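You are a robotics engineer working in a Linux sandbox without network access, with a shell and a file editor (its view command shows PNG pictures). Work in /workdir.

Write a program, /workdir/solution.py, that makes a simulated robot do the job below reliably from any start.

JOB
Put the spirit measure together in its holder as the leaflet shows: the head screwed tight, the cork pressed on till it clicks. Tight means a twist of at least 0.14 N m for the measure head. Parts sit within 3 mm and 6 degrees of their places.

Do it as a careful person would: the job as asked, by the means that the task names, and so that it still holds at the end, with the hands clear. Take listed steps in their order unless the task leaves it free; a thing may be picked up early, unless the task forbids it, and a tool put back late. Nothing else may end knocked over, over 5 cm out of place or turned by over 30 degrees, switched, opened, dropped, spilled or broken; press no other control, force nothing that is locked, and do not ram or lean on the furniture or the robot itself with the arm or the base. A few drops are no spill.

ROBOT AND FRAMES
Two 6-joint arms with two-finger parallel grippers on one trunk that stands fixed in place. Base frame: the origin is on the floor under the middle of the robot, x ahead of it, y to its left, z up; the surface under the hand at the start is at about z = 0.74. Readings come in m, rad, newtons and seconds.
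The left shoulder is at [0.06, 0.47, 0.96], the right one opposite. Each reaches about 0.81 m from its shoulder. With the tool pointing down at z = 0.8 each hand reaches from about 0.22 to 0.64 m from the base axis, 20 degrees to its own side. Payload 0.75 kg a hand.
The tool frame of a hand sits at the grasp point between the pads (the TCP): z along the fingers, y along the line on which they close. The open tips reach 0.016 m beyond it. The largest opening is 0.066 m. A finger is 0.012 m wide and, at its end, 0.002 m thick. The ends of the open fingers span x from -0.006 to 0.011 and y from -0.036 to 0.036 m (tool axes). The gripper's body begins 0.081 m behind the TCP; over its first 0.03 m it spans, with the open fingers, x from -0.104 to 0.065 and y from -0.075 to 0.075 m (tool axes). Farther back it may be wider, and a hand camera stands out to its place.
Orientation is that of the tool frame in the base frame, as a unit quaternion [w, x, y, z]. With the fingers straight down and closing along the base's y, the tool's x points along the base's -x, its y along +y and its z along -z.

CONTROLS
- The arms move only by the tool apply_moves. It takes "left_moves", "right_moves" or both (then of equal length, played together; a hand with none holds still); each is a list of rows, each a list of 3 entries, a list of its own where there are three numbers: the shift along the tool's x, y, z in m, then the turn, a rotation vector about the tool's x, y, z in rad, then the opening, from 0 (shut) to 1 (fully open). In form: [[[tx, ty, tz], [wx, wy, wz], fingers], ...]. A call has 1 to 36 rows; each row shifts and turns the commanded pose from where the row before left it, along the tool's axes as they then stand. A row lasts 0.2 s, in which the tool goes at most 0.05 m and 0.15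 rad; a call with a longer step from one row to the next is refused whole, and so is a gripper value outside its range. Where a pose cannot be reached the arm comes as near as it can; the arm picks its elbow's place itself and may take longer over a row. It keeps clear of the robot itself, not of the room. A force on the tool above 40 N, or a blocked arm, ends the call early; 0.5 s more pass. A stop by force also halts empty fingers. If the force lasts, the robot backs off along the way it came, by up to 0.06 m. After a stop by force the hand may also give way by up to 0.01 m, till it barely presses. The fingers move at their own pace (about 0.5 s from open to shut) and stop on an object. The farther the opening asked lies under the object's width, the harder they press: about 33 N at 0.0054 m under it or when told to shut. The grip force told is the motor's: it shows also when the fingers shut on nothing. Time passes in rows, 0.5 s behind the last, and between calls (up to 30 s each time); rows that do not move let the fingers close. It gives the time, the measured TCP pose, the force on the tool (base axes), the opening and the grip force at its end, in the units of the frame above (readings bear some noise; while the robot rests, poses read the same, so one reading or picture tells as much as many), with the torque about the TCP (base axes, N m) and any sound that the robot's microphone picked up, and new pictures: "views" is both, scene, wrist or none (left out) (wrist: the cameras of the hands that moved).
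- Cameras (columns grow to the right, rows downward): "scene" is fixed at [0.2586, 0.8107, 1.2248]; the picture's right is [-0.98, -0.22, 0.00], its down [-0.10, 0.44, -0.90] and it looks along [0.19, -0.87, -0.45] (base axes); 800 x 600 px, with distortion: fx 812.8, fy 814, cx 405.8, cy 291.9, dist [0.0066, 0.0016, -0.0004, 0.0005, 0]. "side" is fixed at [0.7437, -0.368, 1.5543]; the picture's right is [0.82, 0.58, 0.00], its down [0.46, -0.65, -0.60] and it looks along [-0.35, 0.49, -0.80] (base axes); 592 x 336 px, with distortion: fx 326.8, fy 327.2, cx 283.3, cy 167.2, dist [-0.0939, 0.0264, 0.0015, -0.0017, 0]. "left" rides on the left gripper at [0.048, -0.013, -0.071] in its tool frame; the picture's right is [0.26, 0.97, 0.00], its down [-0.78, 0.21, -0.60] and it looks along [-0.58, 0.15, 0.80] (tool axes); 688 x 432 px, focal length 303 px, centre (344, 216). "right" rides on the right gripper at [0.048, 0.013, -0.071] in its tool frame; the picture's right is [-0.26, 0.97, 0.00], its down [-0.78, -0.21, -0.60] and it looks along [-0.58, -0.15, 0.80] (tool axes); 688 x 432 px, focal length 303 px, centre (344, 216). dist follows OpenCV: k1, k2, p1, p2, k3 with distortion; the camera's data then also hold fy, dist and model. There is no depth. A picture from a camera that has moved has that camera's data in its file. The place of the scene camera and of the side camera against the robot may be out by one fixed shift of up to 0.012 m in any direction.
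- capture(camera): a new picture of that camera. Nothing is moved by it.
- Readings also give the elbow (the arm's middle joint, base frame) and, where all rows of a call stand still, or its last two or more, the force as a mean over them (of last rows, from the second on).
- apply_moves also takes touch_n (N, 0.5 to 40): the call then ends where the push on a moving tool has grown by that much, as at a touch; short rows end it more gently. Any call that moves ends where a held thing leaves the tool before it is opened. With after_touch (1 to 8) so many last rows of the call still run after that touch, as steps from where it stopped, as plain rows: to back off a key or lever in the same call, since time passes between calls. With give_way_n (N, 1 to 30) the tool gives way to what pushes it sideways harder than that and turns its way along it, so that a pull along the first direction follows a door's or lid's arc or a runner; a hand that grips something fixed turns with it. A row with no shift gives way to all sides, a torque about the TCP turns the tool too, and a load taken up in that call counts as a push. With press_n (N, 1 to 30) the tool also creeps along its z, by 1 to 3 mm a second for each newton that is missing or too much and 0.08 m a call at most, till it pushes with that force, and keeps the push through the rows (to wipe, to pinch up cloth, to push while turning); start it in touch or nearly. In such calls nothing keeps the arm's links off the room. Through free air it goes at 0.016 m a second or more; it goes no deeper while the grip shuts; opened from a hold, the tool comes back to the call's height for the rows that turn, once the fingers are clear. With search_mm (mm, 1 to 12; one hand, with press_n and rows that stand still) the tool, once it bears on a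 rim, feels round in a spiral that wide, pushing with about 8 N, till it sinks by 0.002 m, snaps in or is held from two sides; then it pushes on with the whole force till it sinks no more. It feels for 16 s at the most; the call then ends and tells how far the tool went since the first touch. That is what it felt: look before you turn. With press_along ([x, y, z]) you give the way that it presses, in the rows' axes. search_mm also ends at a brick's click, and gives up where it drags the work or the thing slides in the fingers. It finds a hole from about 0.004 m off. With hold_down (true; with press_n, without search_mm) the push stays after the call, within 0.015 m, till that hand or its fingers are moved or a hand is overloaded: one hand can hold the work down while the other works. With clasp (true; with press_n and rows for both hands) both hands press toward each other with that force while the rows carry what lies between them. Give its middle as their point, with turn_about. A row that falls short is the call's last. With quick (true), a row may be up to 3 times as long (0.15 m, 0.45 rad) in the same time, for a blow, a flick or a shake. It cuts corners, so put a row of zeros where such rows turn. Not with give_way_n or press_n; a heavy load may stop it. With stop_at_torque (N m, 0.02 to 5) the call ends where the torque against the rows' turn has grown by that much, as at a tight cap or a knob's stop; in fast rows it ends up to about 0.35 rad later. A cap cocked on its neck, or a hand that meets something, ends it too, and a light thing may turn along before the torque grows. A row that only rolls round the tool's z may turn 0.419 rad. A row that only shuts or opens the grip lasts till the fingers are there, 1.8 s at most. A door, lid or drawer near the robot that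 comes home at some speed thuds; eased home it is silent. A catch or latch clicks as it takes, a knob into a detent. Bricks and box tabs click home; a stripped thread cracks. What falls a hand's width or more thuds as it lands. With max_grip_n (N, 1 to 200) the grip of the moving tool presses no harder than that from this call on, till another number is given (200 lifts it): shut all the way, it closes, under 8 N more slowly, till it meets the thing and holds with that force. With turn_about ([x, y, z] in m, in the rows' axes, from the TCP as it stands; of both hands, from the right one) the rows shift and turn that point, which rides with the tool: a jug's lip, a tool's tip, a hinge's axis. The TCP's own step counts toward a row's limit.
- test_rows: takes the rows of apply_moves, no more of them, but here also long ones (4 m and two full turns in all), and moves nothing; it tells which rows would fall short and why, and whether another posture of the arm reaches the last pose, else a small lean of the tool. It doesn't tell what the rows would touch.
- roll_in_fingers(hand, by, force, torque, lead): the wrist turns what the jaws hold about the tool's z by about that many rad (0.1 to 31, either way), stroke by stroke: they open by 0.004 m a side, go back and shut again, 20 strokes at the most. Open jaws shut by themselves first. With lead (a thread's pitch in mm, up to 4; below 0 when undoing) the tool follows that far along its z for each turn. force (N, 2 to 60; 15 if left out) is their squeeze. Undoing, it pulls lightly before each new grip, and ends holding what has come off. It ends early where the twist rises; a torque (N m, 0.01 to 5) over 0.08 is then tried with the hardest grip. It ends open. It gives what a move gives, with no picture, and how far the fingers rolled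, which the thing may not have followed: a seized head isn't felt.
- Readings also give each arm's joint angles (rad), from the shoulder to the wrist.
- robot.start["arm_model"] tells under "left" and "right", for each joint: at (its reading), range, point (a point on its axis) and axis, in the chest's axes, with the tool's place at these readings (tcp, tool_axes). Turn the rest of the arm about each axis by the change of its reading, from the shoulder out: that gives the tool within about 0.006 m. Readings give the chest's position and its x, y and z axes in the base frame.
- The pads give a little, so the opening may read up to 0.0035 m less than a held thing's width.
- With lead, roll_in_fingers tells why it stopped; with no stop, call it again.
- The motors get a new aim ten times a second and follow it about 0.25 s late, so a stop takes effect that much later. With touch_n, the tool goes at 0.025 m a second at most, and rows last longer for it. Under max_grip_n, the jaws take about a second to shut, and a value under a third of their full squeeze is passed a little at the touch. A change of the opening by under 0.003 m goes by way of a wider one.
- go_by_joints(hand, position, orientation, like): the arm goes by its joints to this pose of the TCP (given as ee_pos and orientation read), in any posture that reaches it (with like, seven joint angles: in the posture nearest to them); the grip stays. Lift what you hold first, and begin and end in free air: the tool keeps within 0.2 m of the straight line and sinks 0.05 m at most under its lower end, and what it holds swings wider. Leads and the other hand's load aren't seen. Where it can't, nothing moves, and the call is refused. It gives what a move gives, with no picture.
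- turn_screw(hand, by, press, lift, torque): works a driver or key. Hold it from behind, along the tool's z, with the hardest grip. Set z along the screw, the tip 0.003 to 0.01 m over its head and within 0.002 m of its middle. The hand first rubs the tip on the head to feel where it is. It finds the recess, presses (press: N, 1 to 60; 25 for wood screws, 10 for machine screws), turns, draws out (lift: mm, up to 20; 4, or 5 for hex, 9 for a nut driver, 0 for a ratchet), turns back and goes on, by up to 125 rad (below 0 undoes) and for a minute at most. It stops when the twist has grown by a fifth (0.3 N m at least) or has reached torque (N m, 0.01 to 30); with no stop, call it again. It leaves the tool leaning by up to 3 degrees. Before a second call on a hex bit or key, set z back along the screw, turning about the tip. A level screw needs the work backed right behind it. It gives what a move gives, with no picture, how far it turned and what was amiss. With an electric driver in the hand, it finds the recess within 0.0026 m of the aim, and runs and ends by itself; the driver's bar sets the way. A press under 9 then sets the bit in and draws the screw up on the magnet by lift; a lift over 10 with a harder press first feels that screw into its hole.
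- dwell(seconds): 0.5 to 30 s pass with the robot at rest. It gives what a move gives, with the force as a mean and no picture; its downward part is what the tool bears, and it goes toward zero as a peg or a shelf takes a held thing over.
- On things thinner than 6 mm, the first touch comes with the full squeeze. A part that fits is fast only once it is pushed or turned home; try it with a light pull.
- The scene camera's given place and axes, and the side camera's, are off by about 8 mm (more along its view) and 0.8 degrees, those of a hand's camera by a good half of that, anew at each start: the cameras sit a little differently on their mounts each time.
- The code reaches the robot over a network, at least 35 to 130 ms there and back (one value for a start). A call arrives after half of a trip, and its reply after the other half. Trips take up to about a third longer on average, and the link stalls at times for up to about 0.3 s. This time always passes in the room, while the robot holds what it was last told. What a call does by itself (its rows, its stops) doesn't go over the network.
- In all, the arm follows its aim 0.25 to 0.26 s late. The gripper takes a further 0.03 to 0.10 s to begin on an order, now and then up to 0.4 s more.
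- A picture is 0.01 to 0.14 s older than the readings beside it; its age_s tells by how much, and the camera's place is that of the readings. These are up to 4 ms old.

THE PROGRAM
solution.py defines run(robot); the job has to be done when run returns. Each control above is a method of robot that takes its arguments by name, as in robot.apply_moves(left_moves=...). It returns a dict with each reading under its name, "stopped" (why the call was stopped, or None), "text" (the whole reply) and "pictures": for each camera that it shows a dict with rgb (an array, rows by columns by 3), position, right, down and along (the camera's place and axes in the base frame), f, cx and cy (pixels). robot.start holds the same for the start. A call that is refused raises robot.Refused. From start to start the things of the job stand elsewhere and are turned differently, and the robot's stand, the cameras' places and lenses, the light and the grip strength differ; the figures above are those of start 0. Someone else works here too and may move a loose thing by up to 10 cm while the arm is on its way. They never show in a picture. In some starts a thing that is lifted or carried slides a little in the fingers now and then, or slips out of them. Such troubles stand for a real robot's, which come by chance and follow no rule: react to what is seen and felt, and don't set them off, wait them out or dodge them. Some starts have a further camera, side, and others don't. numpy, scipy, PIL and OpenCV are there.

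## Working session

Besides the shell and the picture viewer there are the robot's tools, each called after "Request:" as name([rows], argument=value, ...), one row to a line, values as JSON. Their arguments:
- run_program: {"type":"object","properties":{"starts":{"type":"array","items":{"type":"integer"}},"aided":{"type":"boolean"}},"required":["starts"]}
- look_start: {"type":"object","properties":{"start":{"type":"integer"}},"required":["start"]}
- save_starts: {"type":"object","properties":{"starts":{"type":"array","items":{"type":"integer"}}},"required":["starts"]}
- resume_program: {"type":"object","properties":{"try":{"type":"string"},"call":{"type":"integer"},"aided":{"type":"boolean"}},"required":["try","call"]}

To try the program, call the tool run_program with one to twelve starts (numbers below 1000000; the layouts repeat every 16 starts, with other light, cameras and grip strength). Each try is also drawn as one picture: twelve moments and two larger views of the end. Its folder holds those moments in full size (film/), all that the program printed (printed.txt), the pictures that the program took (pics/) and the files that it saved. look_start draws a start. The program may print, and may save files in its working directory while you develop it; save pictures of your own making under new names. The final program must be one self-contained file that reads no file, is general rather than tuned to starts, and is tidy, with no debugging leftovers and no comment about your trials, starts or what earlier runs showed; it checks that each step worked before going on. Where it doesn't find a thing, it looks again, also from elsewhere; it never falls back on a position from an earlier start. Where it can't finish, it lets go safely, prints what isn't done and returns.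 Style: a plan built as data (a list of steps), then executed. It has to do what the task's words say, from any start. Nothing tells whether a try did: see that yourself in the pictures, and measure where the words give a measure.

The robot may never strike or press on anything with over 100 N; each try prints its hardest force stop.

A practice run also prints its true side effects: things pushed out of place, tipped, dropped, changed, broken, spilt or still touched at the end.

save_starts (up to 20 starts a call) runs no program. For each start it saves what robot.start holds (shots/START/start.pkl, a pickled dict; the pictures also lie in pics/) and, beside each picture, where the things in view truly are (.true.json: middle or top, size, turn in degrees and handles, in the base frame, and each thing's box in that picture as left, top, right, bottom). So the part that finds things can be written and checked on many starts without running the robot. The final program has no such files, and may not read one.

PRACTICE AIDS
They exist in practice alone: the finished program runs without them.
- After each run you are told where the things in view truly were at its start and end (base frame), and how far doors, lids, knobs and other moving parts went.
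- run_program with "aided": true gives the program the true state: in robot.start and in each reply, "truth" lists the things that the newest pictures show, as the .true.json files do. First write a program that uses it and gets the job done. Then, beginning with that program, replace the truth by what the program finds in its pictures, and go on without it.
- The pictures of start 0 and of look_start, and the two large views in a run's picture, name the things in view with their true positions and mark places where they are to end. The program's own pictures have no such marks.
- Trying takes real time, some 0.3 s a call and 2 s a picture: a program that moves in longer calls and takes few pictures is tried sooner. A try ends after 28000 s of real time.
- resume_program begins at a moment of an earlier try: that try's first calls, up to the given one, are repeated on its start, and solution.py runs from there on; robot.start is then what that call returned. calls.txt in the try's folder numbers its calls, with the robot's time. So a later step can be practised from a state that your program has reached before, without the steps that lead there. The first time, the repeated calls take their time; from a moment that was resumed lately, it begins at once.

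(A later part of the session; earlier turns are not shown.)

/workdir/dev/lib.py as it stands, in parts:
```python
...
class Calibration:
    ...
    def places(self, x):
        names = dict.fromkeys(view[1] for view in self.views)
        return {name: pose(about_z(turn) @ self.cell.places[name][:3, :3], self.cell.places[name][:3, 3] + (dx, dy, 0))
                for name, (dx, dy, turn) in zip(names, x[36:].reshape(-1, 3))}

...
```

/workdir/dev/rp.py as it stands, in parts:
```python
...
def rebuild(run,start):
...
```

View /tmp/s89.png

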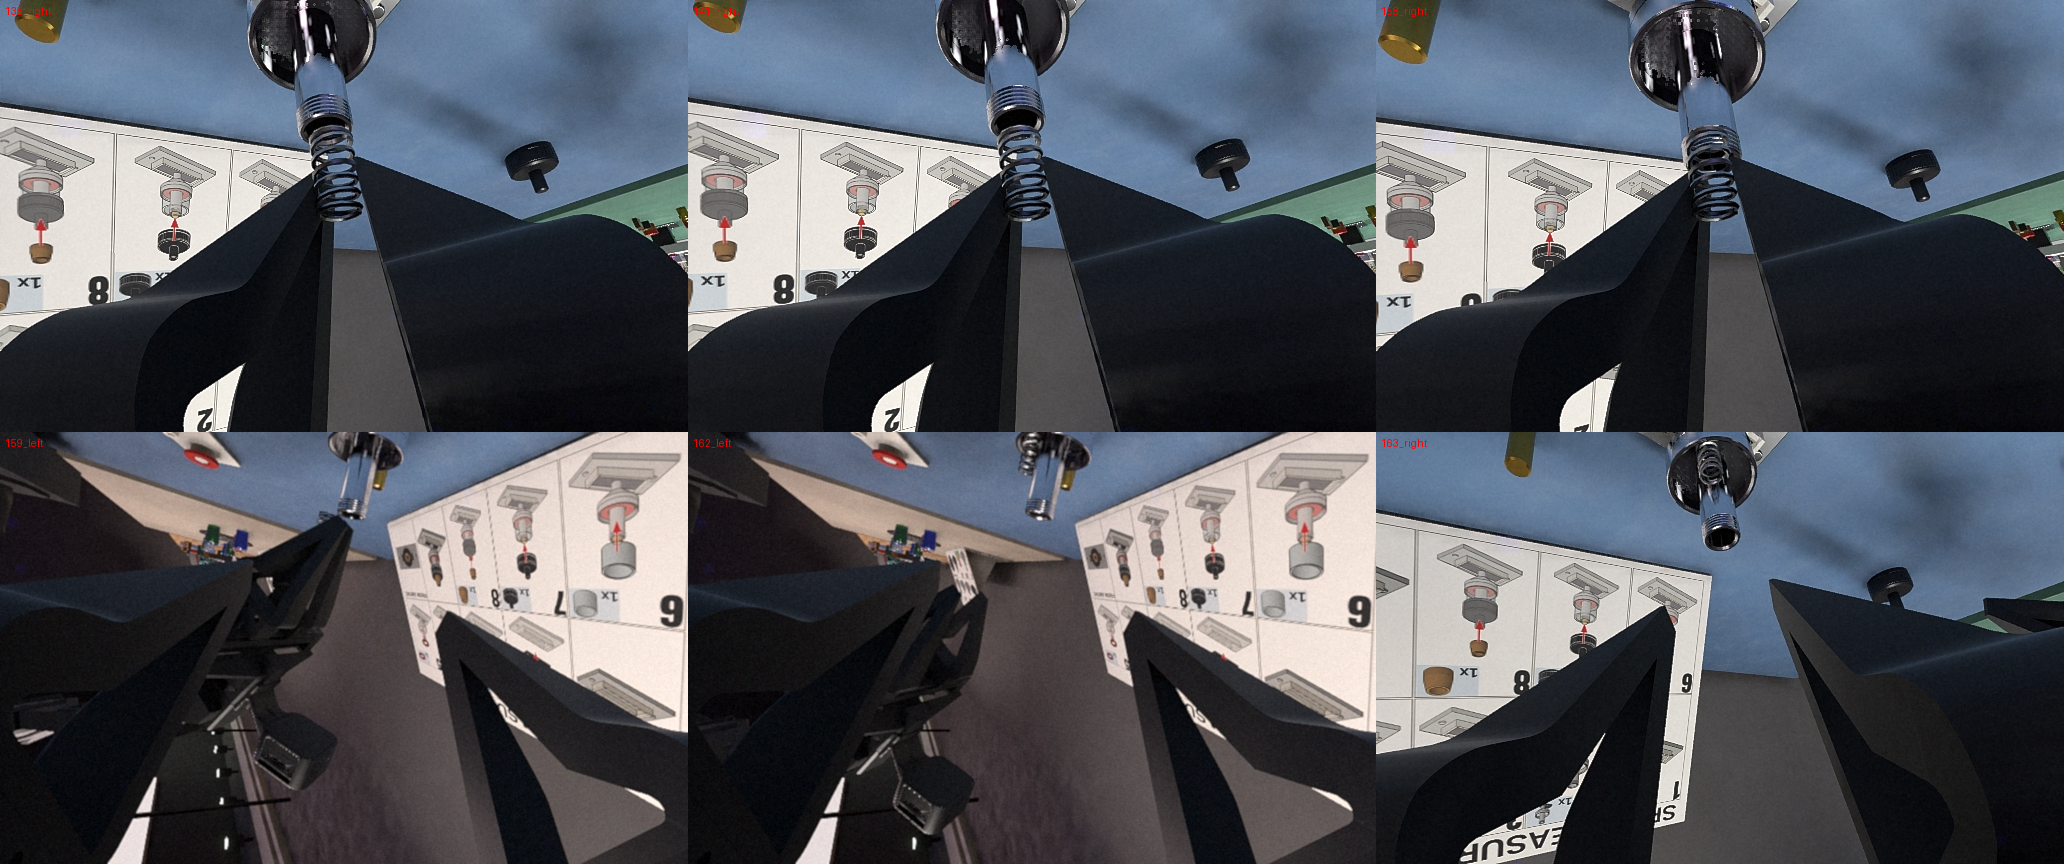

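View /tmp/s87.png

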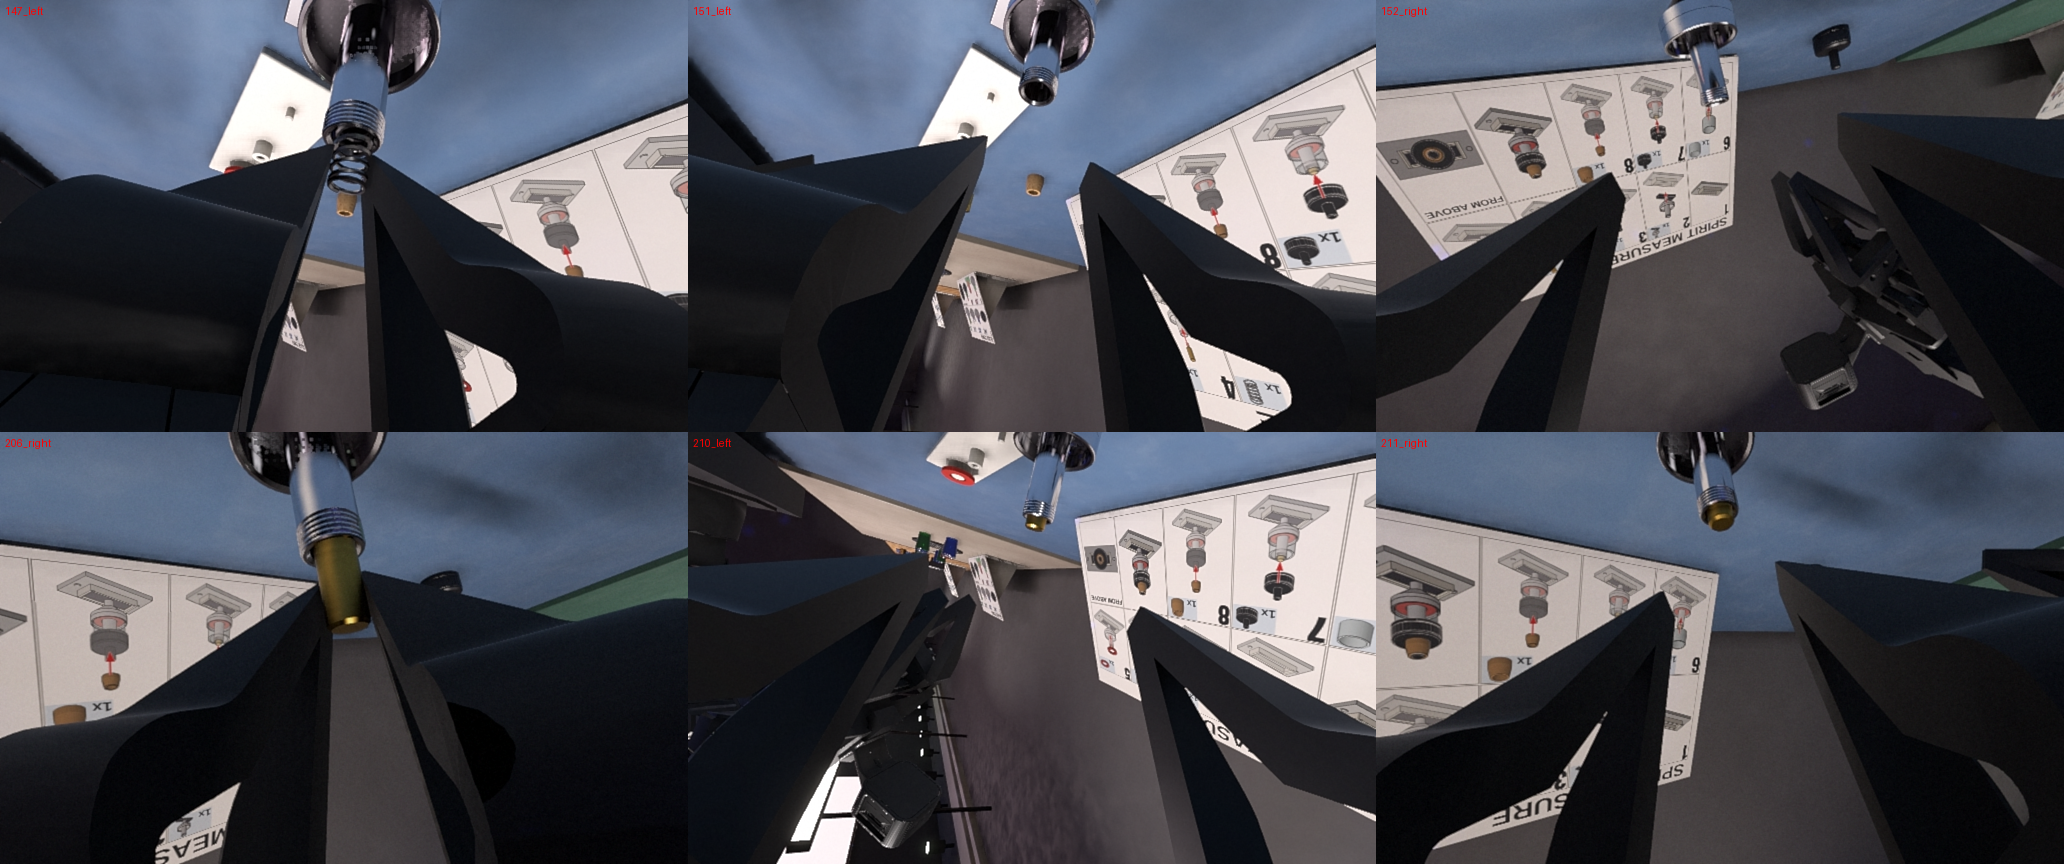

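```bash
cd /workdir; sed -n 1405,1680p solution.py
```

```text
def seat_of(cell, part):
    return cell.places[part.base] @ pose(None, UP * part.seat * MM)


# ---------------------------------------------------------------- watching the work

NUDGE = [0.001] * 3 + [0.004] * 3
SWAY = [0.0005, 0.0005, 0.0002, 0.004, 0.004, 0.004]
SHOWN, PLAIN = 0.3, 0.41
CLOSE_UP = {"spring": "coil"}
SPIN = {"spring": 0.3, "body": 0.04}
PHASES = {"body": (0, -0.1, 0.1, -0.2, 0.2, -0.3, 0.3), "spring": (0, 2.1, 4.2)}
SIZE_DOUBT = 0.02
HANGING = {"seal": (0.25, 0.5, 0.75, 1.0), "spring": (0.25,), "chamber": (0.12,), "body": (0.12,)}
# Parts that the body mostly hides are known by their colour: how much higher up it shows, its weight and its greatest effect.
COLOURED = {"seal": (0.0, 1.5, 1.0), "plunger": (0.013, 6.0, 1.6)}


def turned(frame, turn, centre=None):
    """A pose turned by a rotation vector in the room's axes, about a point or else about its own origin."""
    centre = frame[:3, 3] if centre is None else centre
    return pose(rotation(turn) @ frame[:3, :3], centre + rotation(turn) @ (frame[:3, 3] - centre))


def lean_of(frame):
    return float(np.arccos(np.clip(frame[2, 2], -1, 1)))


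def sight_up(cell, arm, name):
    """Correct a loose part's place by a picture from the hand that is about to take it.

    Far from the holder the hand's height is less sure, so the part may be at another height where that fits clearly better.
    The spring's outline is too vague to tell that.
    """
    picture, frame = cell.picture(arm.side), cell.places[name]
    turns = span(0.15, 0.05) if lean_of(frame) > 0.5 else [0]

    def fitted(within, rise):
        frames = [shifted(turned(frame, UP * turn, middle(name, frame)), UP * rise) for turn in turns]
        start = max(sweep(name, frames, within, 0.001, [picture], 2.0, cell.places), key=lambda pair: pair[0])[1]

        def moved(x):
            return shifted(turned(start, UP * x[3]), x[:3])

        sigma = [0.002, 0.002, 0.003 if name == "seal" or rise else 0.0007, 0.05 if len(turns) > 1 else 1e-4]
        x, _, tally = fit(lambda x: [sight_of(picture, name, moved(x), cell.places)], sigma, [5, 4, 3, 2])
        return share(tally) * min(1, 0.5 + tint_of(name, moved(x), picture)) - 0.08 * bool(rise), moved(x)

    results = [fitted(within, 0) for within in (0, 0.002, 0.005, 0.012)]
    if name != "spring":
        results += [fitted(0.012, rise * MM) for rise in (-7, -3.5, 3.5, 7)]
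    score, place = max(results, key=lambda pair: pair[0])
    if score < (SHOWN / 2 if len(turns) > 1 else SHOWN):
        raise Lost(name, frame[:3, 3])
    cell.places[name] = place if score > SHOWN else frame


def lined_up(picture, anchors, others):
    """The picture, with its camera shifted so that the anchors show where they are known to be."""
    shifts = lattice(span(0.003, 0.0005), span(0.003, 0.0005), [0])
    agreement = np.zeros(len(shifts))
    for name, frame in anchors.items():
        sight = sight_of(picture, name, frame, others).trace()
        agreement += sight.match(shifts, 1.5)[0] if len(sight.points) else 0
    best = shifts[np.argmax(agreement * (1 - 0.1 * (shifts ** 2).sum(1) / 0.003 ** 2))]
    return picture.moved(picture.pose @ pose(None, -best))


def steadied(pictures, built, solid):
    """The pictures, with their cameras so placed that the assembly shows where it is known to be.

    Each camera may be slightly off, and the body may have moved in the holder, which counts as a move of them all.
    """
    anchors = {name: frame for name, frame in built.items() if name in ("holder", "body", "head")}
    pictures = [lined_up(picture, anchors, solid) for picture in pictures]
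    foot = built.get("body", built["holder"])

    def views(x, swayed):
        sway = foot @ twist(x[:6] * swayed) @ inverse(foot)
        return [picture.moved(sway @ shifted(turned(picture.pose, nudge[3:], foot[:3, 3] + UP * 0.07), nudge[:3]))
                for picture, nudge in zip(pictures, x[6:].reshape(-1, 6))]

    def sights(x):
        return [sight_of(view, name, frame, solid) for name, frame in anchors.items() for view in views(x, name != "holder")]

    x = fit(sights, SWAY + NUDGE * len(pictures), [4, 3, 2, 2])[0]
    return views(x, True)


def observe(cell, name, guesses, shifts, pictures):
    """The pose of a part at the assembly, and how well it shows; it is near one of some guesses, likeliest the first."""
    built = {other: cell.places[other] for other in cell.built if other != name}
    solid = {other: frame for other, frame in built.items() if other != "spring"}
    pictures = steadied(pictures, built, {**solid, name: guesses[0]})
    shape = CLOSE_UP.get(name, name)

    def oddness(frame, shift):
        lean = np.arccos(min(1, frame[:3, 2] @ guesses[0][:3, 2]))
        spin = abs(rotation_vector(guesses[0][:3, :3].T @ frame[:3, :3])[2]) * (name == "body")
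        return 8 * np.minimum(np.linalg.norm(shift, axis=-1), 0.008) + 0.15 * min(0.4, lean) + 0.15 * spin

    def fitted(start):
        def frame_at(x):
            return shifted(turned(start, start[:3, :3] @ x[3:6], middle(name, start)), x[:3])

        def sights(x):
            frame = frame_at(x)
            return [sight_of(view, shape, shifted(frame, (middle(name, start) - view.pose[:3, 3]) * nearer), solid)
                    for view, nearer in zip(pictures, x[6:])]

        sigma = [0.002] * 3 + [0.03, 0.03, SPIN.get(name, 1e-4)] + [SIZE_DOUBT] * len(pictures)
        x, _, tally = fit(sights, sigma, [3, 2, 2, 2] if shape == name else [2, 1.5, 1.5])
        weights = np.minimum(tally[:, 1], 40) + 1e-9
        score = weights @ [share(one) for one in tally] / weights.sum()
        return score - oddness(frame_at(x), frame_at(x)[:3, 3] - guesses[0][:3, 3]), score, frame_at(x)

    scores = np.array([scan(shape, guess, shifts, pictures, 1.5, solid) - oddness(guess, shifts) for guess in guesses])
    order = np.unravel_index(np.argsort(-scores, None)[:300], scores.shape)
    starts = peaks([(scores[i, j], shifted(guesses[i], shifts[j])) for i, j in zip(*order)], 4, 0.002)
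    _, score, frame = max(map(fitted, starts + guesses[:1]), key=lambda result: result[0])
    return frame, score


def watch(cell, arm, name, frame):
    """Take the other hand to where its camera sees a part from the side, across this hand's line of sight."""
    observer, target = arm.partner, frame[:3, 3] + frame[:3, 2] * HEIGHT[name] / 4
    across = unit(np.cross(target - arm.camera_at(arm.q)[:3, 3], UP))

    def promise(q):
        ray = target - observer.camera_at(q)[:3, 3]
        end_on = 0.2 + (frame[:3, 1] @ unit(ray * (1, 1, 0))) ** 4 * (name == "body")
        return end_on * (across @ unit(ray * (1, 1, 0.5))) ** 4 / (ray @ ray)

    def worth(q):
        view = copy.copy(observer.view)
        view.cover, view.postures = view.cover.copy(), {arm: (arm.q, arm.width), observer: (q, OPENING)}
        view.update()
        built = {other: cell.places[other] for other in cell.built}
        sights = [sight_of(view, other, place, {**built, name: frame}).trace()
                  for other, place in ((name, frame), (PARTS[name].base, built[PARTS[name].base]))]
        return promise(q) * np.prod([np.sqrt(np.abs(sight.normals[:, 0]).sum() + 1) for sight in sights])

    options = sorted(cell.viewpoints(observer, target, (0.16, 0.33), 600, (0.3, 1.3)), key=promise)[-25:]
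    if not options:
        raise Trouble(f"the {observer.side} hand cannot watch the {name}")
    options.sort(key=worth, reverse=True)
    observer.jaws = OPENING
    path = next(filter(None, (cell.path(observer, q) for q in options[:10])), None)
    if not (path and observer.follow(path)):
        cell.travel(observer, options[0])


def phases(name, frames):
    """Guesses for a part's pose, each at the turns about its axis that would show."""
    return [frame @ pose(about_z(turn)) for frame in frames for turn in PHASES.get(name, [0])]


def measure_load(cell, arm, slid=0.008, leant=0.3, trust=1.0):
    """See how the part sits in the hand, at the assembly; it has most likely slid and leant no farther than so.

    Where it doesn't show plainly there, it is looked for leaning more, and hanging lower.
    A small change, which may be noise, is taken over only as far as it is trusted.
    """
    pictures = [cell.picture(side) for side in (arm.side, arm.partner.side)]
    tool, name, part = arm.tool_at(pictures[0].q), arm.load, PARTS[arm.load]
    before, pads = tool @ arm.held, apply(tool, pad_point(part))
    near = lattice(span(slid, 0.001), span(0.002, 0.001), span(slid, 0.001)) @ tool[:3, :3].T
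    lower = lattice(span(0.004, 0.001), span(0.004, 0.001), -np.arange(0, HEIGHT[name] - (part.grip + part.depth - 17) * MM, MM))
    sideways, frame, score = unit(np.cross(tool[:3, 1], before[:3, 2])), before, 0
    passes = [(near, [0], span(leant, 0.06)), (near, span(0.24, 0.12) if name == "seal" else [0], span(0.9, 0.12)),
              (lower, [0], span(0.12, 0.06))]
    for shifts, rolls, leans in passes[:1 if name == "spring" else 3]:
        turns = sorted((roll * sideways + lean * tool[:3, 1] for roll in rolls for lean in leans), key=norm)
        seen, shown = observe(cell, name, phases(name, [turned(before, turn, pads) for turn in turns]), shifts, pictures)
        if shown > max(SHOWN, score + 0.1):
            frame, score = seen, shown
        if score > PLAIN:
            break
    if score > SHOWN:
        same = apart(before, frame)[0] < 0.0025 and before[:3, 2] @ frame[:3, 2] > np.cos(0.07)
        arm.held = inverse(tool) @ (between(before, frame, trust) if same else frame)
    return score > SHOWN


def measure_seated(cell, part):
    """See how a part that was let go sits in the assembly, or hangs on its rim; None if it doesn't show there."""
    seat, pictures = seat_of(cell, part), [cell.picture(side) for side in SIDES]
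    square = pose(cell.places[part.name][:3, :3] if part.name == "body" else seat[:3, :3], seat[:3, 3])
    heights = np.arange(34 if part.name == "spring" else -10, part.mouth + 3) * MM
    shifts = lattice(span(0.002, 0.001), span(0.002, 0.001), heights)
    results = [observe(cell, part.name, phases(part.name, [square]), shifts, pictures)]
    if part.name in HANGING and (results[0][1] < 0.45 or part.name == "seal"):
        top = shifted(seat, UP * (part.mouth - 2) * MM)
        guesses = [turned(top, about_z(way)[:, 0] * lean) for lean in HANGING[part.name] for way in HEADINGS[::2]]
        results.append(observe(cell, part.name, [top] + guesses, lattice(*[span(0.006, 0.0012)] * 3), pictures))
    if part.name in COLOURED:
        rise, gain, most = COLOURED[part.name]
        results = [(frame, score * min(most, gain * sum(tint_of(part.name, shifted(frame, UP * rise), one) for one in pictures)))
                   for frame, score in results]
    frame, score = max(results, key=lambda result: result[1])
    return frame if score > PLAIN else None


# ---------------------------------------------------------------- taking and putting

# Where to try after meeting a rim: millimetres along and across the fingers, and the turn in radians.
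TRIES = [(0, 0, 0), (0.5, 0, 0), (-0.7, 0, 0.04), (1.2, 0, -0.04), (0, 0.8, -0.08), (0, -0.8, 0.08), (-1.3, 0, 0)]


def off_table(cell, arm, tool, table=TABLE):
    """A pose of the tool, raised if need be so that the finger tips just clear the table."""
    return shifted(tool, UP * max(0, table + 0.5 * MM - cell.hand_points(arm, tool)[:, 2].min()))


def take(cell, part, choice):
    """Go up to a part along the fingers, grip it and lift it."""
    arm, name, pads = choice.arm, part.name, pad_point(part)
    above_table = cell.places[name][2, 3] - TABLE
    cell.park(arm.partner)
    cell.travel(arm, arm.joints_for(backed(cell.places[name] @ choice.grasp, BACK_OFF)), jaws_for(part))
    sight_up(cell, arm, name)
    arm.follow([arm.joints_for(backed(cell.places[name] @ choice.grasp, back)) for back in (0.056, 0.042, 0.03)])
    sight_up(cell, arm, name)
    table = cell.places[name][2, 3] - above_table
    tool = off_table(cell, arm, cell.places[name] @ choice.grasp, table)
    arm.creep(apply(tool, pads), pads, tool[:3, 2], 0.9 * MM)
    grounded = cell.hand_points(arm, arm.tool)[:, 2].min() < max(table, TABLE) + 0.005
    arrived = norm(apply(arm.tool, pads) - apply(tool, pads)) < (0.005 if grounded else 0.003)
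    if arrived:
        held = inverse(arm.tool) @ cell.places[name]
        arm.grip(0, part.squeeze)
    if not arrived or abs(arm.width - part.width * MM) > 0.003:
        withdraw(arm, part)
        raise Lost(name, cell.places[name][:3, 3])
    arm.load, arm.load_width = name, arm.width
    arm.held = shifted(held, [0, -apply(held, UP * part.grip * MM)[1], 0])
    del cell.places[name]
    arm.slide(arm.tool[:3, 3] + UP * 0.035, TCP)


def withdraw(arm, part):
    """Open the hand and draw it back along the fingers."""
    arm.release(jaws_for(part))
    arm.slide(backed(arm.tool, BACK_OFF)[:3, 3], TCP, 0.012)


def square_tools(cell, arm, part):
    """The tool's poses that have the held part square on its seat, the nearest first."""
    seat = seat_of(cell, part)
    seen = seat[:3, :3].T @ (arm.tool @ arm.held)[:3, :3]
    now = np.arctan2(seen[1, 0] - seen[0, 1], seen[0, 0] + seen[1, 1])
    turns = np.pi * (round(now / np.pi) + np.arange(2)) if part.name == "body" else now + HEADINGS
    return [seat @ pose(about_z(turn)) @ inverse(arm.held) for turn in turns]


def square_tool(cell, arm, part, stay):
    """The one of those poses that suits the arm; it would rather stay as it is."""
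    tools, rise = square_tools(cell, arm, part), (part.clear - part.release) * MM + HOVER
    costs = np.array([strain(cell, arm, part, shifted(tool, UP * part.release * MM), rise, cell.built + ["table"], 0.6)
                      for tool in tools]) + stay * (np.arange(len(tools)) > 0)
    if not np.isfinite(costs.min()):
        raise BadGrip(f"the {part.name} sits badly in the hand")
    return tools[costs.argmin()]


def height_of(cell, arm, part):
    """How far the held part is above its seat."""
    return (arm.tool @ arm.held - seat_of(cell, part))[2, 3]


def lift_to(cell, arm, part, height):
    """Raise the held part straight up to a height over its seat."""
    for _ in range(12):
        rest = height - height_of(cell, arm, part)
        if rest < 0.002:
            return
```

```bash
cd /workdir; sed -n 1680,1925p solution.py; sed -n 2075,2133p solution.py
```

```text
            return
        arm.slide(apply(arm.tool, arm.held[:3, 3]) + UP * min(rest, 0.012), arm.held[:3, 3], 0.004)


def carry(cell, arm, part, stay):
    """Bring the held part to hang clear over its seat, and the other hand to watch it."""
    tool = shifted(square_tool(cell, arm, part, stay), UP * (part.clear * MM + HOVER))
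    cell.travel(arm, arm.joints_for(tool))
    watch(cell, arm, part.name, tool @ arm.held)
    if apart(arm.tool, tool)[0] > 0.03:
        cell.travel(arm, arm.joints_for(tool))
    measure_load(cell, arm)


def line_up(cell, arm, part, height, turn):
    """Hold the part square over its seat, at some height and with a slight turn."""
    for _ in range(6):
        tool = turned(square_tool(cell, arm, part, 2.0), UP * turn, seat_of(cell, part)[:3, 3])
        tool = shifted(tool, UP * height)
        distance, angle = apart(arm.tool, tool)
        askew = rotation_vector(tool[:3, :3] @ arm.tool[:3, :3].T)
        if distance < 0.005 and abs(askew[2]) < 0.01 and norm(askew[:2]) < 0.025:
            break
        if angle > 0.4:
            lift_to(cell, arm, part, part.clear * MM + HOVER)
            carry(cell, arm, part, 2.0)
        else:
            arm.follow([arm.joints_for(between(arm.tool, tool, share)) for share in (0.5, 1)])
            if angle > 0.06:
                measure_load(cell, arm, 0.004, 0.12, 0.6)


def hover(cell, arm, part, centre, height, turn, within):
    """Hold the part square, but for a slight turn, with its lower end at some height right over a centre."""
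    tool = turned(square_tools(cell, arm, part)[0], UP * turn)
    arm.land(shifted(tool, centre + UP * height - (tool @ arm.held)[:3, 3]), arm.held[:3, 3], within)


def let_down(cell, arm, part, centre):
    """Lower the held part over a centre, until it is where it is let go or bears on something with a few newtons."""
    slack, waited = arm.aim[2, 3] - height_of(cell, arm, part), 0
    for _ in range(50):
        height, miss = height_of(cell, arm, part), (centre - apply(arm.tool, arm.held[:3, 3])) * (1, 1, 0)
        spare = (0.006 if part is SEAL else 0.009) - (slack + height - arm.aim[2, 3])
        waited = waited + 1 if spare < MM else 0
        if height < (part.release + 1.5) * MM or waited > 4:
            break
        miss *= max(0, 1 - 0.7 * MM / (norm(miss) + 1e-9))
        if waited and height > (part.mouth - 3) * MM:
            miss += about_z(1.6 * waited)[:, 0] * 1.2 * MM
        arm.send([shifted(arm.aim, 0.7 * miss - UP * np.clip(spare, 0, 2 * MM))], free=False)


def is_in(cell, arm, part):
    """Whether the held part is seen to have gone past the rim, and not to have given way in the fingers."""
    if height_of(cell, arm, part) > (part.mouth - (5 if part is SEAL else 4)) * MM:
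        return False
    shown = measure_load(cell, arm, 0.006, 0.3, 0.3) or part is SPRING
    lean = lean_of(arm.tool @ arm.held)
    depth, most = (4.5 + 6 * lean, 0.3) if part is SEAL else (3, 0.15)
    return shown and height_of(cell, arm, part) < (part.mouth - depth) * MM and lean < most


def insert(cell, arm, part):
    """Put the held part in, down to where it is let go. Where it meets the rim, lift it and try a little to the side."""
    seat, near, blocked = seat_of(cell, part)[:3, 3], (part.mouth + 10) * MM, 0
    arm.allowance = UP * 3 * MM
    for attempt, (along, across, turn) in enumerate(TRIES):
        height, turn = near if attempt and not blocked else part.clear * MM + HOVER, turn * (part.name == "body")
        line_up(cell, arm, part, height, turn)
        centre = seat + (along * np.cross(arm.tool[:3, 1], UP) + across * arm.tool[:3, 1]) * MM
        if height_of(cell, arm, part) < near + 0.004 or arm.creep(centre + UP * near, arm.held[:3, 3], -UP, 2 * MM):
            hover(cell, arm, part, centre, (part.mouth + 7) * MM, turn, 1.2 * MM)
            measure_load(cell, arm, 0.004, 0.12, 0.6)
            hover(cell, arm, part, centre, (part.mouth + 4.5) * MM, turn, 0.45 * MM)
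            let_down(cell, arm, part, centre)
            done = is_in(cell, arm, part)
            if done:
                return
        else:
            blocked += 1
        lift_to(cell, arm, part, max(near, height_of(cell, arm, part) + 0.005))
        blocked += not measure_load(cell, arm, trust=0.6)
        if blocked > 1 or apply(inverse(arm.held), pad_point(part))[2] < (part.grip - 5) * MM:
            break
    raise BadGrip(f"the {part.name} does not go in")


def put_down(cell, arm):
    """Stand the held part on a free place of the table, or lay it there if the hand cannot hold it upright."""
    part, here = PARTS[arm.load], arm.tool[:3, 3]
    spots = [standing(*spot) for spot in lattice(np.arange(0.32, 0.58, 0.04), span(0.32, 0.04))]
    spots.sort(key=lambda spot: 0.1 * norm(spot[:3, 3] - here)
               - min(0.08, cell.distance(spot[None, :3, 3] + UP * 0.02, ["table"])))
    for held in [arm.held] + [inverse(grasp_of(part, 0, tilt)) for tilt in (0.85, 0.6, 0.3)]:
        tools = [spot @ pose(about_z(turn)) @ inverse(held) for spot in spots[:12] for turn in HEADINGS[::2]]
        costs = [strain(cell, arm, part, tool, 0.03, ["table"], 0.6) for tool in tools]
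        if min(costs) < np.inf:
            break
    tool = tools[np.argmin(costs)]
    tool = off_table(cell, arm, shifted(tool, UP * (TABLE - lowest_point(part.name, tool @ arm.held))))
    cell.travel(arm, arm.joints_for(shifted(tool, UP * 0.035)))
    arm.follow([arm.joints_for(shifted(tool, UP * height)) for height in (0.025, 0.015)])
    arm.creep(apply(tool, arm.held[:3, 3]) - UP * 1.5 * MM, arm.held[:3, 3], -UP, 0.002)
    place = arm.tool @ arm.held
    cell.places[part.name] = standing(*place[:2, 3], bearing(place[:3, 0]))
    withdraw(arm, part)


def persist(cell, attempt, failure):
    """Repeat an attempt until it succeeds, looking for any part that gets lost, and starting afresh after other trouble."""
    for _ in range(8):
        try:
            if attempt():
                return
        except Lost as lost:
            print(f"Looking again: {lost}.")
            recover(cell, lost.name, lost.near)
        except Trouble as trouble:
            print(f"Starting the step afresh: {trouble}.")
            leave(cell)
    raise Trouble(failure)


def set_aside(cell, part):
    """Move a part to a free place or, if there is no getting at it, a loose part that is close by."""
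    here = cell.places[part.name][:3, 3]
    gaps = {other: norm(cell.places[other.name][:3, 3] - here) for other in PARTS.values() if other.name not in cell.built}
    for other in sorted(gaps, key=gaps.get):
        choice = gaps[other] < 0.09 and choose(cell, other, None)
        if choice:
            take(cell, other, choice)
            return put_down(cell, choice.arm)
    raise Lost(part.name, here)


def clear_holder(cell):
    """Set aside whatever stands too near the holder."""
    def attempt():
        for part in PARTS.values():
            if part.name != "body" and hemmed_in(cell, part):
                set_aside(cell, part)
        return True

    persist(cell, attempt, "the holder cannot be cleared")


def is_seated(cell, part, frame):
    off = (frame - seat_of(cell, part))[:3, 3]
    return norm(off[:2]) < 0.004 and off[2] < part.proud * MM and lean_of(frame) < part.askew


def bring(cell, part):
    """Take a part from where it is and put it in, down to where it is let go. Gives the arm, or None if it isn't there yet."""
    choice = choose(cell, part, seat_of(cell, part))
    if not choice:
        set_aside(cell, part)
        return None
    arm = choice.arm
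    take(cell, part, choice)
    try:
        if over_holder(cell, arm.tool @ arm.held):
            lift_to(cell, arm, part, part.clear * MM + HOVER)
        carry(cell, arm, part, 0.0)
        insert(cell, arm, part)
    except BadGrip as trouble:
        print(f"Taking a new grip: {trouble}.")
        lift_to(cell, arm, part, part.clear * MM + HOVER)
        put_down(cell, arm)
        if part is BODY:
            recover(cell, part.name, cell.places[part.name][:3, 3])
        return None
    except Lost:
        print(f"The {part.name} has slipped out of the hand.")
        if not over_holder(cell, arm.tool @ arm.held):
            raise
    return arm


def look_at_seat(cell, arm, part, watching):
    """How a part that a hand has let go sits in the assembly, from other sides if need be; None if it doesn't show there."""
    for attempt in range(3):
        if attempt or not watching:
            watch(cell, arm, part.name, shifted(seat_of(cell, part), UP * 0.01 * attempt))
        frame = measure_seated(cell, part)
        if frame is not None:
            break
    return frame


def let_go(cell, arm, part):
    """Let go of a part at the assembly, and see where it comes to rest. True if it sits in its place."""
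    seat, cell.places[part.name] = seat_of(cell, part), arm.tool @ arm.held
    flipped = seat[:3, 0] @ cell.places[part.name][:3, 0] < 0
    sunk = part.name == "spring" and height_of(cell, arm, part) < (part.mouth - 2) * MM
    watching = arm.load is not None
    withdraw(arm, part)
    frame = measure_seated(cell, part) if sunk else look_at_seat(cell, arm, part, watching)
    if frame is not None and not is_seated(cell, part, frame):
        print(f"The {part.name} does not sit right.")
        cell.places[part.name] = frame
        return False
    if frame is None and part.name != "spring":
        raise Lost(part.name, seat[:3, 3])
    if frame is None and not sunk and find_again(cell, part.name, seat[:3, 3]):
        return False
    cell.places[part.name] = seat @ pose(about_z(np.pi * flipped))
    return True


def fit_part(cell, part):
    """Put a part in its place, over again until it is seen to sit there; the spring sinks out of sight."""
    def attempt():
        arm = bring(cell, part)
        return arm is not None and let_go(cell, arm, part)

    persist(cell, attempt, f"the {part.name} does not stay in its place")
    cell.built.append(part.name)


# ---------------------------------------------------------------- screwing and pressing

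THREAD = 0.0048
FREE_TURN = 19.0
TIGHT = 0.3
STROKE_STEP = 0.02
RUN_UP = 8


def steer(arm, goal, gain):
    """The commanded pose, corrected toward a pose of the tool in all but its height."""
    turn = rotation_vector(goal[:3, :3] @ arm.tool[:3, :3].T)
    return shifted(turned(arm.aim, gain * turn), gain * (goal - arm.tool)[:3, 3] * (1, 1, 0))


def clicked(arm):
    """Whether the last thing heard was a part snapping on, rather than popping off."""
    return max(arm.heard.rfind("snap"), arm.heard.rfind("click")) > arm.heard.rfind("pop")


def press_home(arm):
    """Press the held part straight down, ever harder, until it clicks."""
    goal = arm.tool
    for _ in range(16):
        if clicked(arm) or not arm.send([arm.pushing(steer(arm, goal, 0.6), arm.held[:3, 3], -UP * 1.3)], free=False):
            break
            break
        cell.places[part.name] = frame
        cell.built.remove(part.name)
        fit_part(cell, part)
    raise Trouble(f"the {part.name} does not screw down tight")


# ---------------------------------------------------------------- the job

BODY = Part("body", 78, 4, 17.1, 200, "holder", 8, 0, 11, 14, 4, 0.07)
SPRING = Part("spring", 16.5, 11, 10.5, 20, "body", 46, 40, 48, 48, 20, 0.2)
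PLUNGER = Part("plunger", 38, 9, 10.6, 200, "body", 55, 14, 27, 39, 5, 0.2)
SEAL = Part("seal", 2.5, 10.5, 40.5, 20, "body", 46, 35, 48, 55, 38, 0.2)
CHAMBER = Part("chamber", 26, 6, 40.5, 20, "body", 50.5, -0.5, 5, 50, 3.5, 0.07)
HEAD = Part("head", 15, 6, 49.8, 200, "body", 85, 0, 9, 16, 4.5, 0.07)
CORK = Part("cork", 13, 10, 23, 200, "head", 26, 3, 25, 25, 3, 0.2)
PARTS = {part.name: part for part in (BODY, SPRING, PLUNGER, SEAL, CHAMBER, HEAD, CORK)}

PLAN = [
    ("find the holder and the parts", survey),
    ("clear the holder", clear_holder),
    ("stand the body in the holder", fit_part, BODY),
    ("drop the spring in", fit_part, SPRING),
    ("put the plunger in", fit_part, PLUNGER),
    ("lay the seal in", fit_part, SEAL),
    ("put the chamber on", fit_part, CHAMBER),
    ("put the head on", fit_part, HEAD),
    ("screw the head tight", screw_tight, HEAD),
    ("press the cork on", press_on, CORK),
]


def leave(cell):
    """Put down what a hand still holds, and take both hands clear."""
    for arm in cell.arms:
        try:
            if arm.load:
                if over_holder(cell, arm.tool @ arm.held):
                    lift_to(cell, arm, PARTS[arm.load], PARTS[arm.load].clear * MM + HOVER)
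                put_down(cell, arm)
            elif arm.jaws == 0:
                withdraw(arm, HEAD)
            cell.park(arm)
        except Exception as trouble:
            print(f"The {arm.side} hand stays where it is: {trouble}.")


def run(robot):
    cell = Cell(robot)
    for number, (title, action, *arguments) in enumerate(PLAN):
        try:
            action(cell, *arguments)
            print(f"Done: {title}.")
        except Exception as trouble:
            print(f"Stopped: {trouble}. Not done: {'; '.join(step[0] for step in PLAN[number:])}.")
            break
    else:
        print("The measure is put together.")
    leave(cell)
```

```bash
cd /workdir; cat dev/rp.py; sed -n 120,165p runs/037_start89/calls.txt | cut -c1-220; ls dev; ls src; nproc
```

```text
"""dev only: rebuild the calibration of a final-build try from its saved pictures"""
import lib, mock, snap, json, glob, sys, os, cv2, numpy as np
from lib import *
np.set_printoptions(precision=3,suppress=True,linewidth=200)
def shot(f):
    d=json.load(open(f[:-4]+'.json')); d['rgb']=cv2.imread(f)[:,:,::-1].copy(); return d
def take_picture(cell,f):
    side='left' if 'left' in f[-9:] else 'right'; arm=cell.arms[SIDES.index(side)]; s=shot(f)
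    arm.q=backward(shifted(camera_pose(s)@inverse(arm.mount),-arm.shoulder)); arm.partner.q=cell.home(arm.partner)
    return Cell.picture(cell,side,s)
def rebuild(run,start):
    out=f'/tmp/rp_{os.path.basename(run)}_check.pkl'
    if os.path.exists(out): return snap.load(out)
    m=mock.Mock(start); cell=Cell(m); files=[f for f in sorted(glob.glob(run+'/pics/*.png')) if '/000_' not in f]
    cell.travel=lambda *a,**k:None; cell.park=lambda a:None
    def picture(camera,s=None): return Cell.picture(cell,camera,s) if s else take_picture(cell,files.pop(0))
    cell.picture=picture; Calibration.next_view=lambda *a:None
    lib.look_around=lambda *a:[take_picture(cell,files.pop(0)) for _ in range(10)]
    survey(cell)
    del cell.travel,cell.park,cell.picture
    snap.dump(cell,out); return cell
120 218.9 s apply_moves
121 221.1 s apply_moves
122 223.1 s apply_moves
123 225.3 s apply_moves
124 227.4 s apply_moves
125 229.6 s apply_moves
126 231.8 s apply_moves
127 232.6 s apply_moves
128 233.4 s apply_moves
129 234.2 s apply_moves
130 235.0 s apply_moves
131 235.7 s apply_moves
132 235.8 s capture
133 235.9 s capture
134 237.6 s apply_moves
135 239.4 s apply_moves
136 239.5 s capture
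137 239.6 s capture
138 244.7 s apply_moves
139 246.9 s apply_moves
140 247.0 s capture
141 248.5 s apply_moves
142 248.5 s capture
143 249.8 s apply_moves
144 250.8 s apply_moves
145 251.6 s apply_moves
146 252.4 s apply_moves
147 253.8 s apply_moves
148 255.6 s apply_moves
149 258.2 s apply_moves
150 263.7 s apply_moves
151 263.8 s capture
152 263.9 s capture
153 265.1 s apply_moves
154 265.9 s apply_moves
155 266.7 s apply_moves
156 268.7 s apply_moves
157 270.6 s apply_moves
158 270.7 s capture
159 270.8 s capture
160 272.9 s apply_moves
161 273.7 s apply_moves
162 274.5 s apply_moves
163 275.3 s apply_moves
164 276.1 s apply_moves
165 276.9 s apply_moves
__pycache__
arm0.py
att.py
ba.py
ba1.pkl
ba2.py
base.py
cal.py
cal0.pkl
dv.py
e40.py
e41.py
e42.py
e43.py
e44.py
ed.py
exp1.py
fing1.py
fing2.py
fr2.py
fr3.py
fr4.py
fr5.py
fric.py
grip1.py
h1.py
h2.py
h3.py
hold1.pkl
hold1.py
hold2.pkl
hold2.py
hooks.py
ident.py
j1.py
j2.py
j3.py
j4.py
j5.py
j6.py
j7.py
k1.py
k2.py
k3.py
k4.py
k5.py
k6.py
kf.py
kin.py
kinfit.pkl
kinfit.py
kinfit2.py
kk.py
lg.sh
lib.py
lib_old.py
lint.py
mock.py
mont.py
mount0.pkl
o1.txt
o2.txt
o3.txt
o4.txt
obs1.pkl
ov.sh
p1.py
parts1.py
parts2.py
plat.py
plot.py
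pos0.pkl
q1.py
q2.py
q3.py
q4.py
q5.py
q6.py
q7.py
r1.py
r2.py
r3.py
r4.py
r5.py
rec.py
rect.py
regauge.py
rp.py
s1.py
s2.py
snap.py
snaps.py
sp1.py
sp2.py
t1.py
t10.py
t11.py
t2.py
t3.py
t4.py
t5.py
t6.py
t7.py
t8.py
t9.py
tail1.py
tail2.py
tail3.py
tail4.py
tail5.py
tail6.py
tail7.py
tail8.py
v1.py
v2.py
v3.py
v4.py
v5.py
v6.py
vis0.py
vote.py
y1.py
y2.py
y3.py
y4.py
y5.py
z1.py
z2.py
z3.py
z4.py
z5.py
z6.py
z7.py
z8.py
z9.py
00_head.py
10_geometry.py
20_arm.py
30_vision.py
40_shapes.py
50_cell.py
60_find.py
70_calibrate.py
75_survey.py
80_plan.py
82_watch.py
85_actions.py
87_fasten.py
95_job.py
2
```

```bash
cd /workdir/dev; export PYTHONPATH=.:$PYTHONPATH; cat > sp3.py <<'E'
from rp import *
import time
run='/workdir/runs/037_start89'
t=time.time()
cell=rebuild(run,89); print('rebuilt',time.time()-t)
print({k:v[:3,3] for k,v in cell.places.items()})
E
timeout 200 python sp3.py; grep -n "def picture" -A28 ../solution.py; grep -n "def pad_point" -A22 ../solution.py; grep -n "^class Part\|^Part" -B2 -A22 ../solution.py | head -50; cat lib.py | head -30
```

```text
rebuilt 27.102009534835815
{'holder': array([0.483, 0.033, 0.74 ]), 'leaflet': array([ 0.655, -0.067,  0.74 ]), 'board': array([ 0.359, -0.207,  0.74 ]), 'seal': array([ 0.392, -0.26 ,  0.758]), 'cork': array([ 0.549, -0.11 ,  0.74 ]), 'head': array([0.517, 0.365, 0.74 ]), 'plunger': array([ 0.544, -0.051,  0.74 ]), 'chamber': array([0.322, 0.314, 0.74 ]), 'body': array([0.374, 0.147, 0.74 ]), 'spring': array([ 0.382, -0.172,  0.74 ])}
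739:    def picture(self, camera, shot=None):
740-        reply = {} if shot else self.robot.capture(camera=camera)
741-        picture = Picture(shot or reply["pictures"][camera])
742-        for arm in self.arms:
743-            arm.heard += str(reply.get("heard", ""))
744-            q = arm.q
745-            if arm.side == camera:
746-                picture.arm, q = arm, backward(shifted(picture.pose @ inverse(arm.mount), -arm.shoulder))
747-            picture.postures[arm] = q, arm.width
748-        return picture.update()
749-
750-    def distance(self, points, ignore=()):
751-        """How near points come to the furniture and to the things on it."""
752-        x, _, z = points.T
753-        nearest = np.maximum(x - PLATFORM_FRONT, z - PLATFORM_TOP).min()
754-        if "table" not in ignore:
755-            nearest = min(nearest, z.min() - TABLE - (0 if self.surveyed else TALLEST))
756-        if not self.surveyed:
757-            nearest = min(nearest, ((points - (NEAREST_LEAFLET, 0, TABLE)) @ LEAFLET_NORMAL).min())
758-        for name, frame in self.places.items():
759-            if name == "leaflet":
760-                local = apply(inverse(frame), points)
761-                gaps = np.c_[local @ LEAFLET_NORMAL, np.abs(local[:, 1]) - 0.215, local[:, 2] - 0.27]
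762-                nearest = min(nearest, gaps.max(1).min())
763-            elif name not in ignore:
764-                near = points[np.linalg.norm(points - frame[:3, 3], axis=1) < nearest + 0.11]
765-                if len(near):
766-                    nearest = min(nearest, SHAPES[name].distance(apply(inverse(frame), near)).min())
767-        return float(nearest)
1320:def pad_point(part):
1321-    return np.array([PAD, 0, part.depth]) * MM
1322-
1323-
1324-def grasp_of(part, heading, tilt):
1325-    turn = pointing(heading, tilt)
1326-    return pose(turn, UP * part.grip * MM - turn @ pad_point(part))
1327-
1328-
1329-def jaws_for(part):
1330-    return min(OPENING, (part.width + 22) * MM)
1331-
1332-
1333-def backed(tool, by):
1334-    return shifted(tool, -by * tool[:3, 2])
1335-
1336-
1337-def strain(cell, arm, part, tool, rise, ignore, caution=1.0):
1338-    """The cost of working at a tool pose that is left upward and backward; the finger ends may near what is ignored."""
1339-    poses = [tool, shifted(tool, UP * rise), backed(tool, BACK_OFF)]
1340-    slack = min(leeway(arm.joints_for(one)) for one in poses)
1341-    if slack < 0.2 * caution - 0.18:
1342-        return np.inf
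1287-
1288-@dataclass(frozen=True)
1289:class Part:
1290-    """How a part is held and put in; in millimetres and newtons, and heights are those of its lower end."""
1291-    name: str
1292-    grip: float      # how far up the part the fingers take it
1293-    depth: float     # how far beyond the TCP they touch it
1294-    width: float     # what the jaws then read
1295-    squeeze: float
1296-    base: str        # what it goes on
1297-    seat: float      # where it ends, above that base
1298-    release: float   # above the seat: where it is let go,
1299-    mouth: float     # where the fit gets close,
1300-    clear: float     # where it is clear of everything,
1301-    proud: float     # and how high it may be seen to stand when it is in
1302-    askew: float     # how far, in radians, it may then lean
1303-
1304-
1305-PAD = 3.0
1306-TILTS = np.arange(0.1, 1.25, 0.125)
1307-HEADINGS = np.arange(36) * np.pi / 18
1308-HOVER = 0.010
1309-BACK_OFF = 0.07
1310-
1311-
"""Assemble the spirit measure in its holder.

The arms first calibrate themselves on the holder, which is screwed to the table.
Every part is found, gripped, lined up and checked by fitting its outline to pictures.
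Lengths are in metres, except in the tables of shapes, which are in millimetres.
"""
import contextlib
import copy
import functools
import itertools
from dataclasses import dataclass

import cv2
import numpy as np
from scipy.optimize import least_squares
from scipy.spatial import cKDTree

MM = 1e-3
TABLE = 0.74
SIDES = ("left", "right")
UP = np.array([0.0, 0.0, 1.0])
TCP = np.zeros(3)


class Trouble(Exception):
    """A step did not work out."""


class BadGrip(Trouble):
    """A part cannot be put in as the hand holds it."""
```

```bash
cd /workdir; python - <<'E'
from PIL import Image, ImageDraw
names=['122_right','124_right','136_left','142_left','159_left','162_left']
ims=[Image.open(f'runs/037_start89/pics/{n}.png').convert('RGB') for n in names]
w,h=ims[0].size
S=Image.new('RGB',(w*3,h*2))
for i,(im,n) in enumerate(zip(ims,names)):
    if i>=2: im=im.crop((230,0,230+229,144)).resize((w,h),Image.LANCZOS)
    ImageDraw.Draw(im).text((5,5),n,fill=(255,0,0))
    S.paste(im,((i%3)*w,(i//3)*h))
S.save('/tmp/s89b.png')
E
```

```text
(no output)
```

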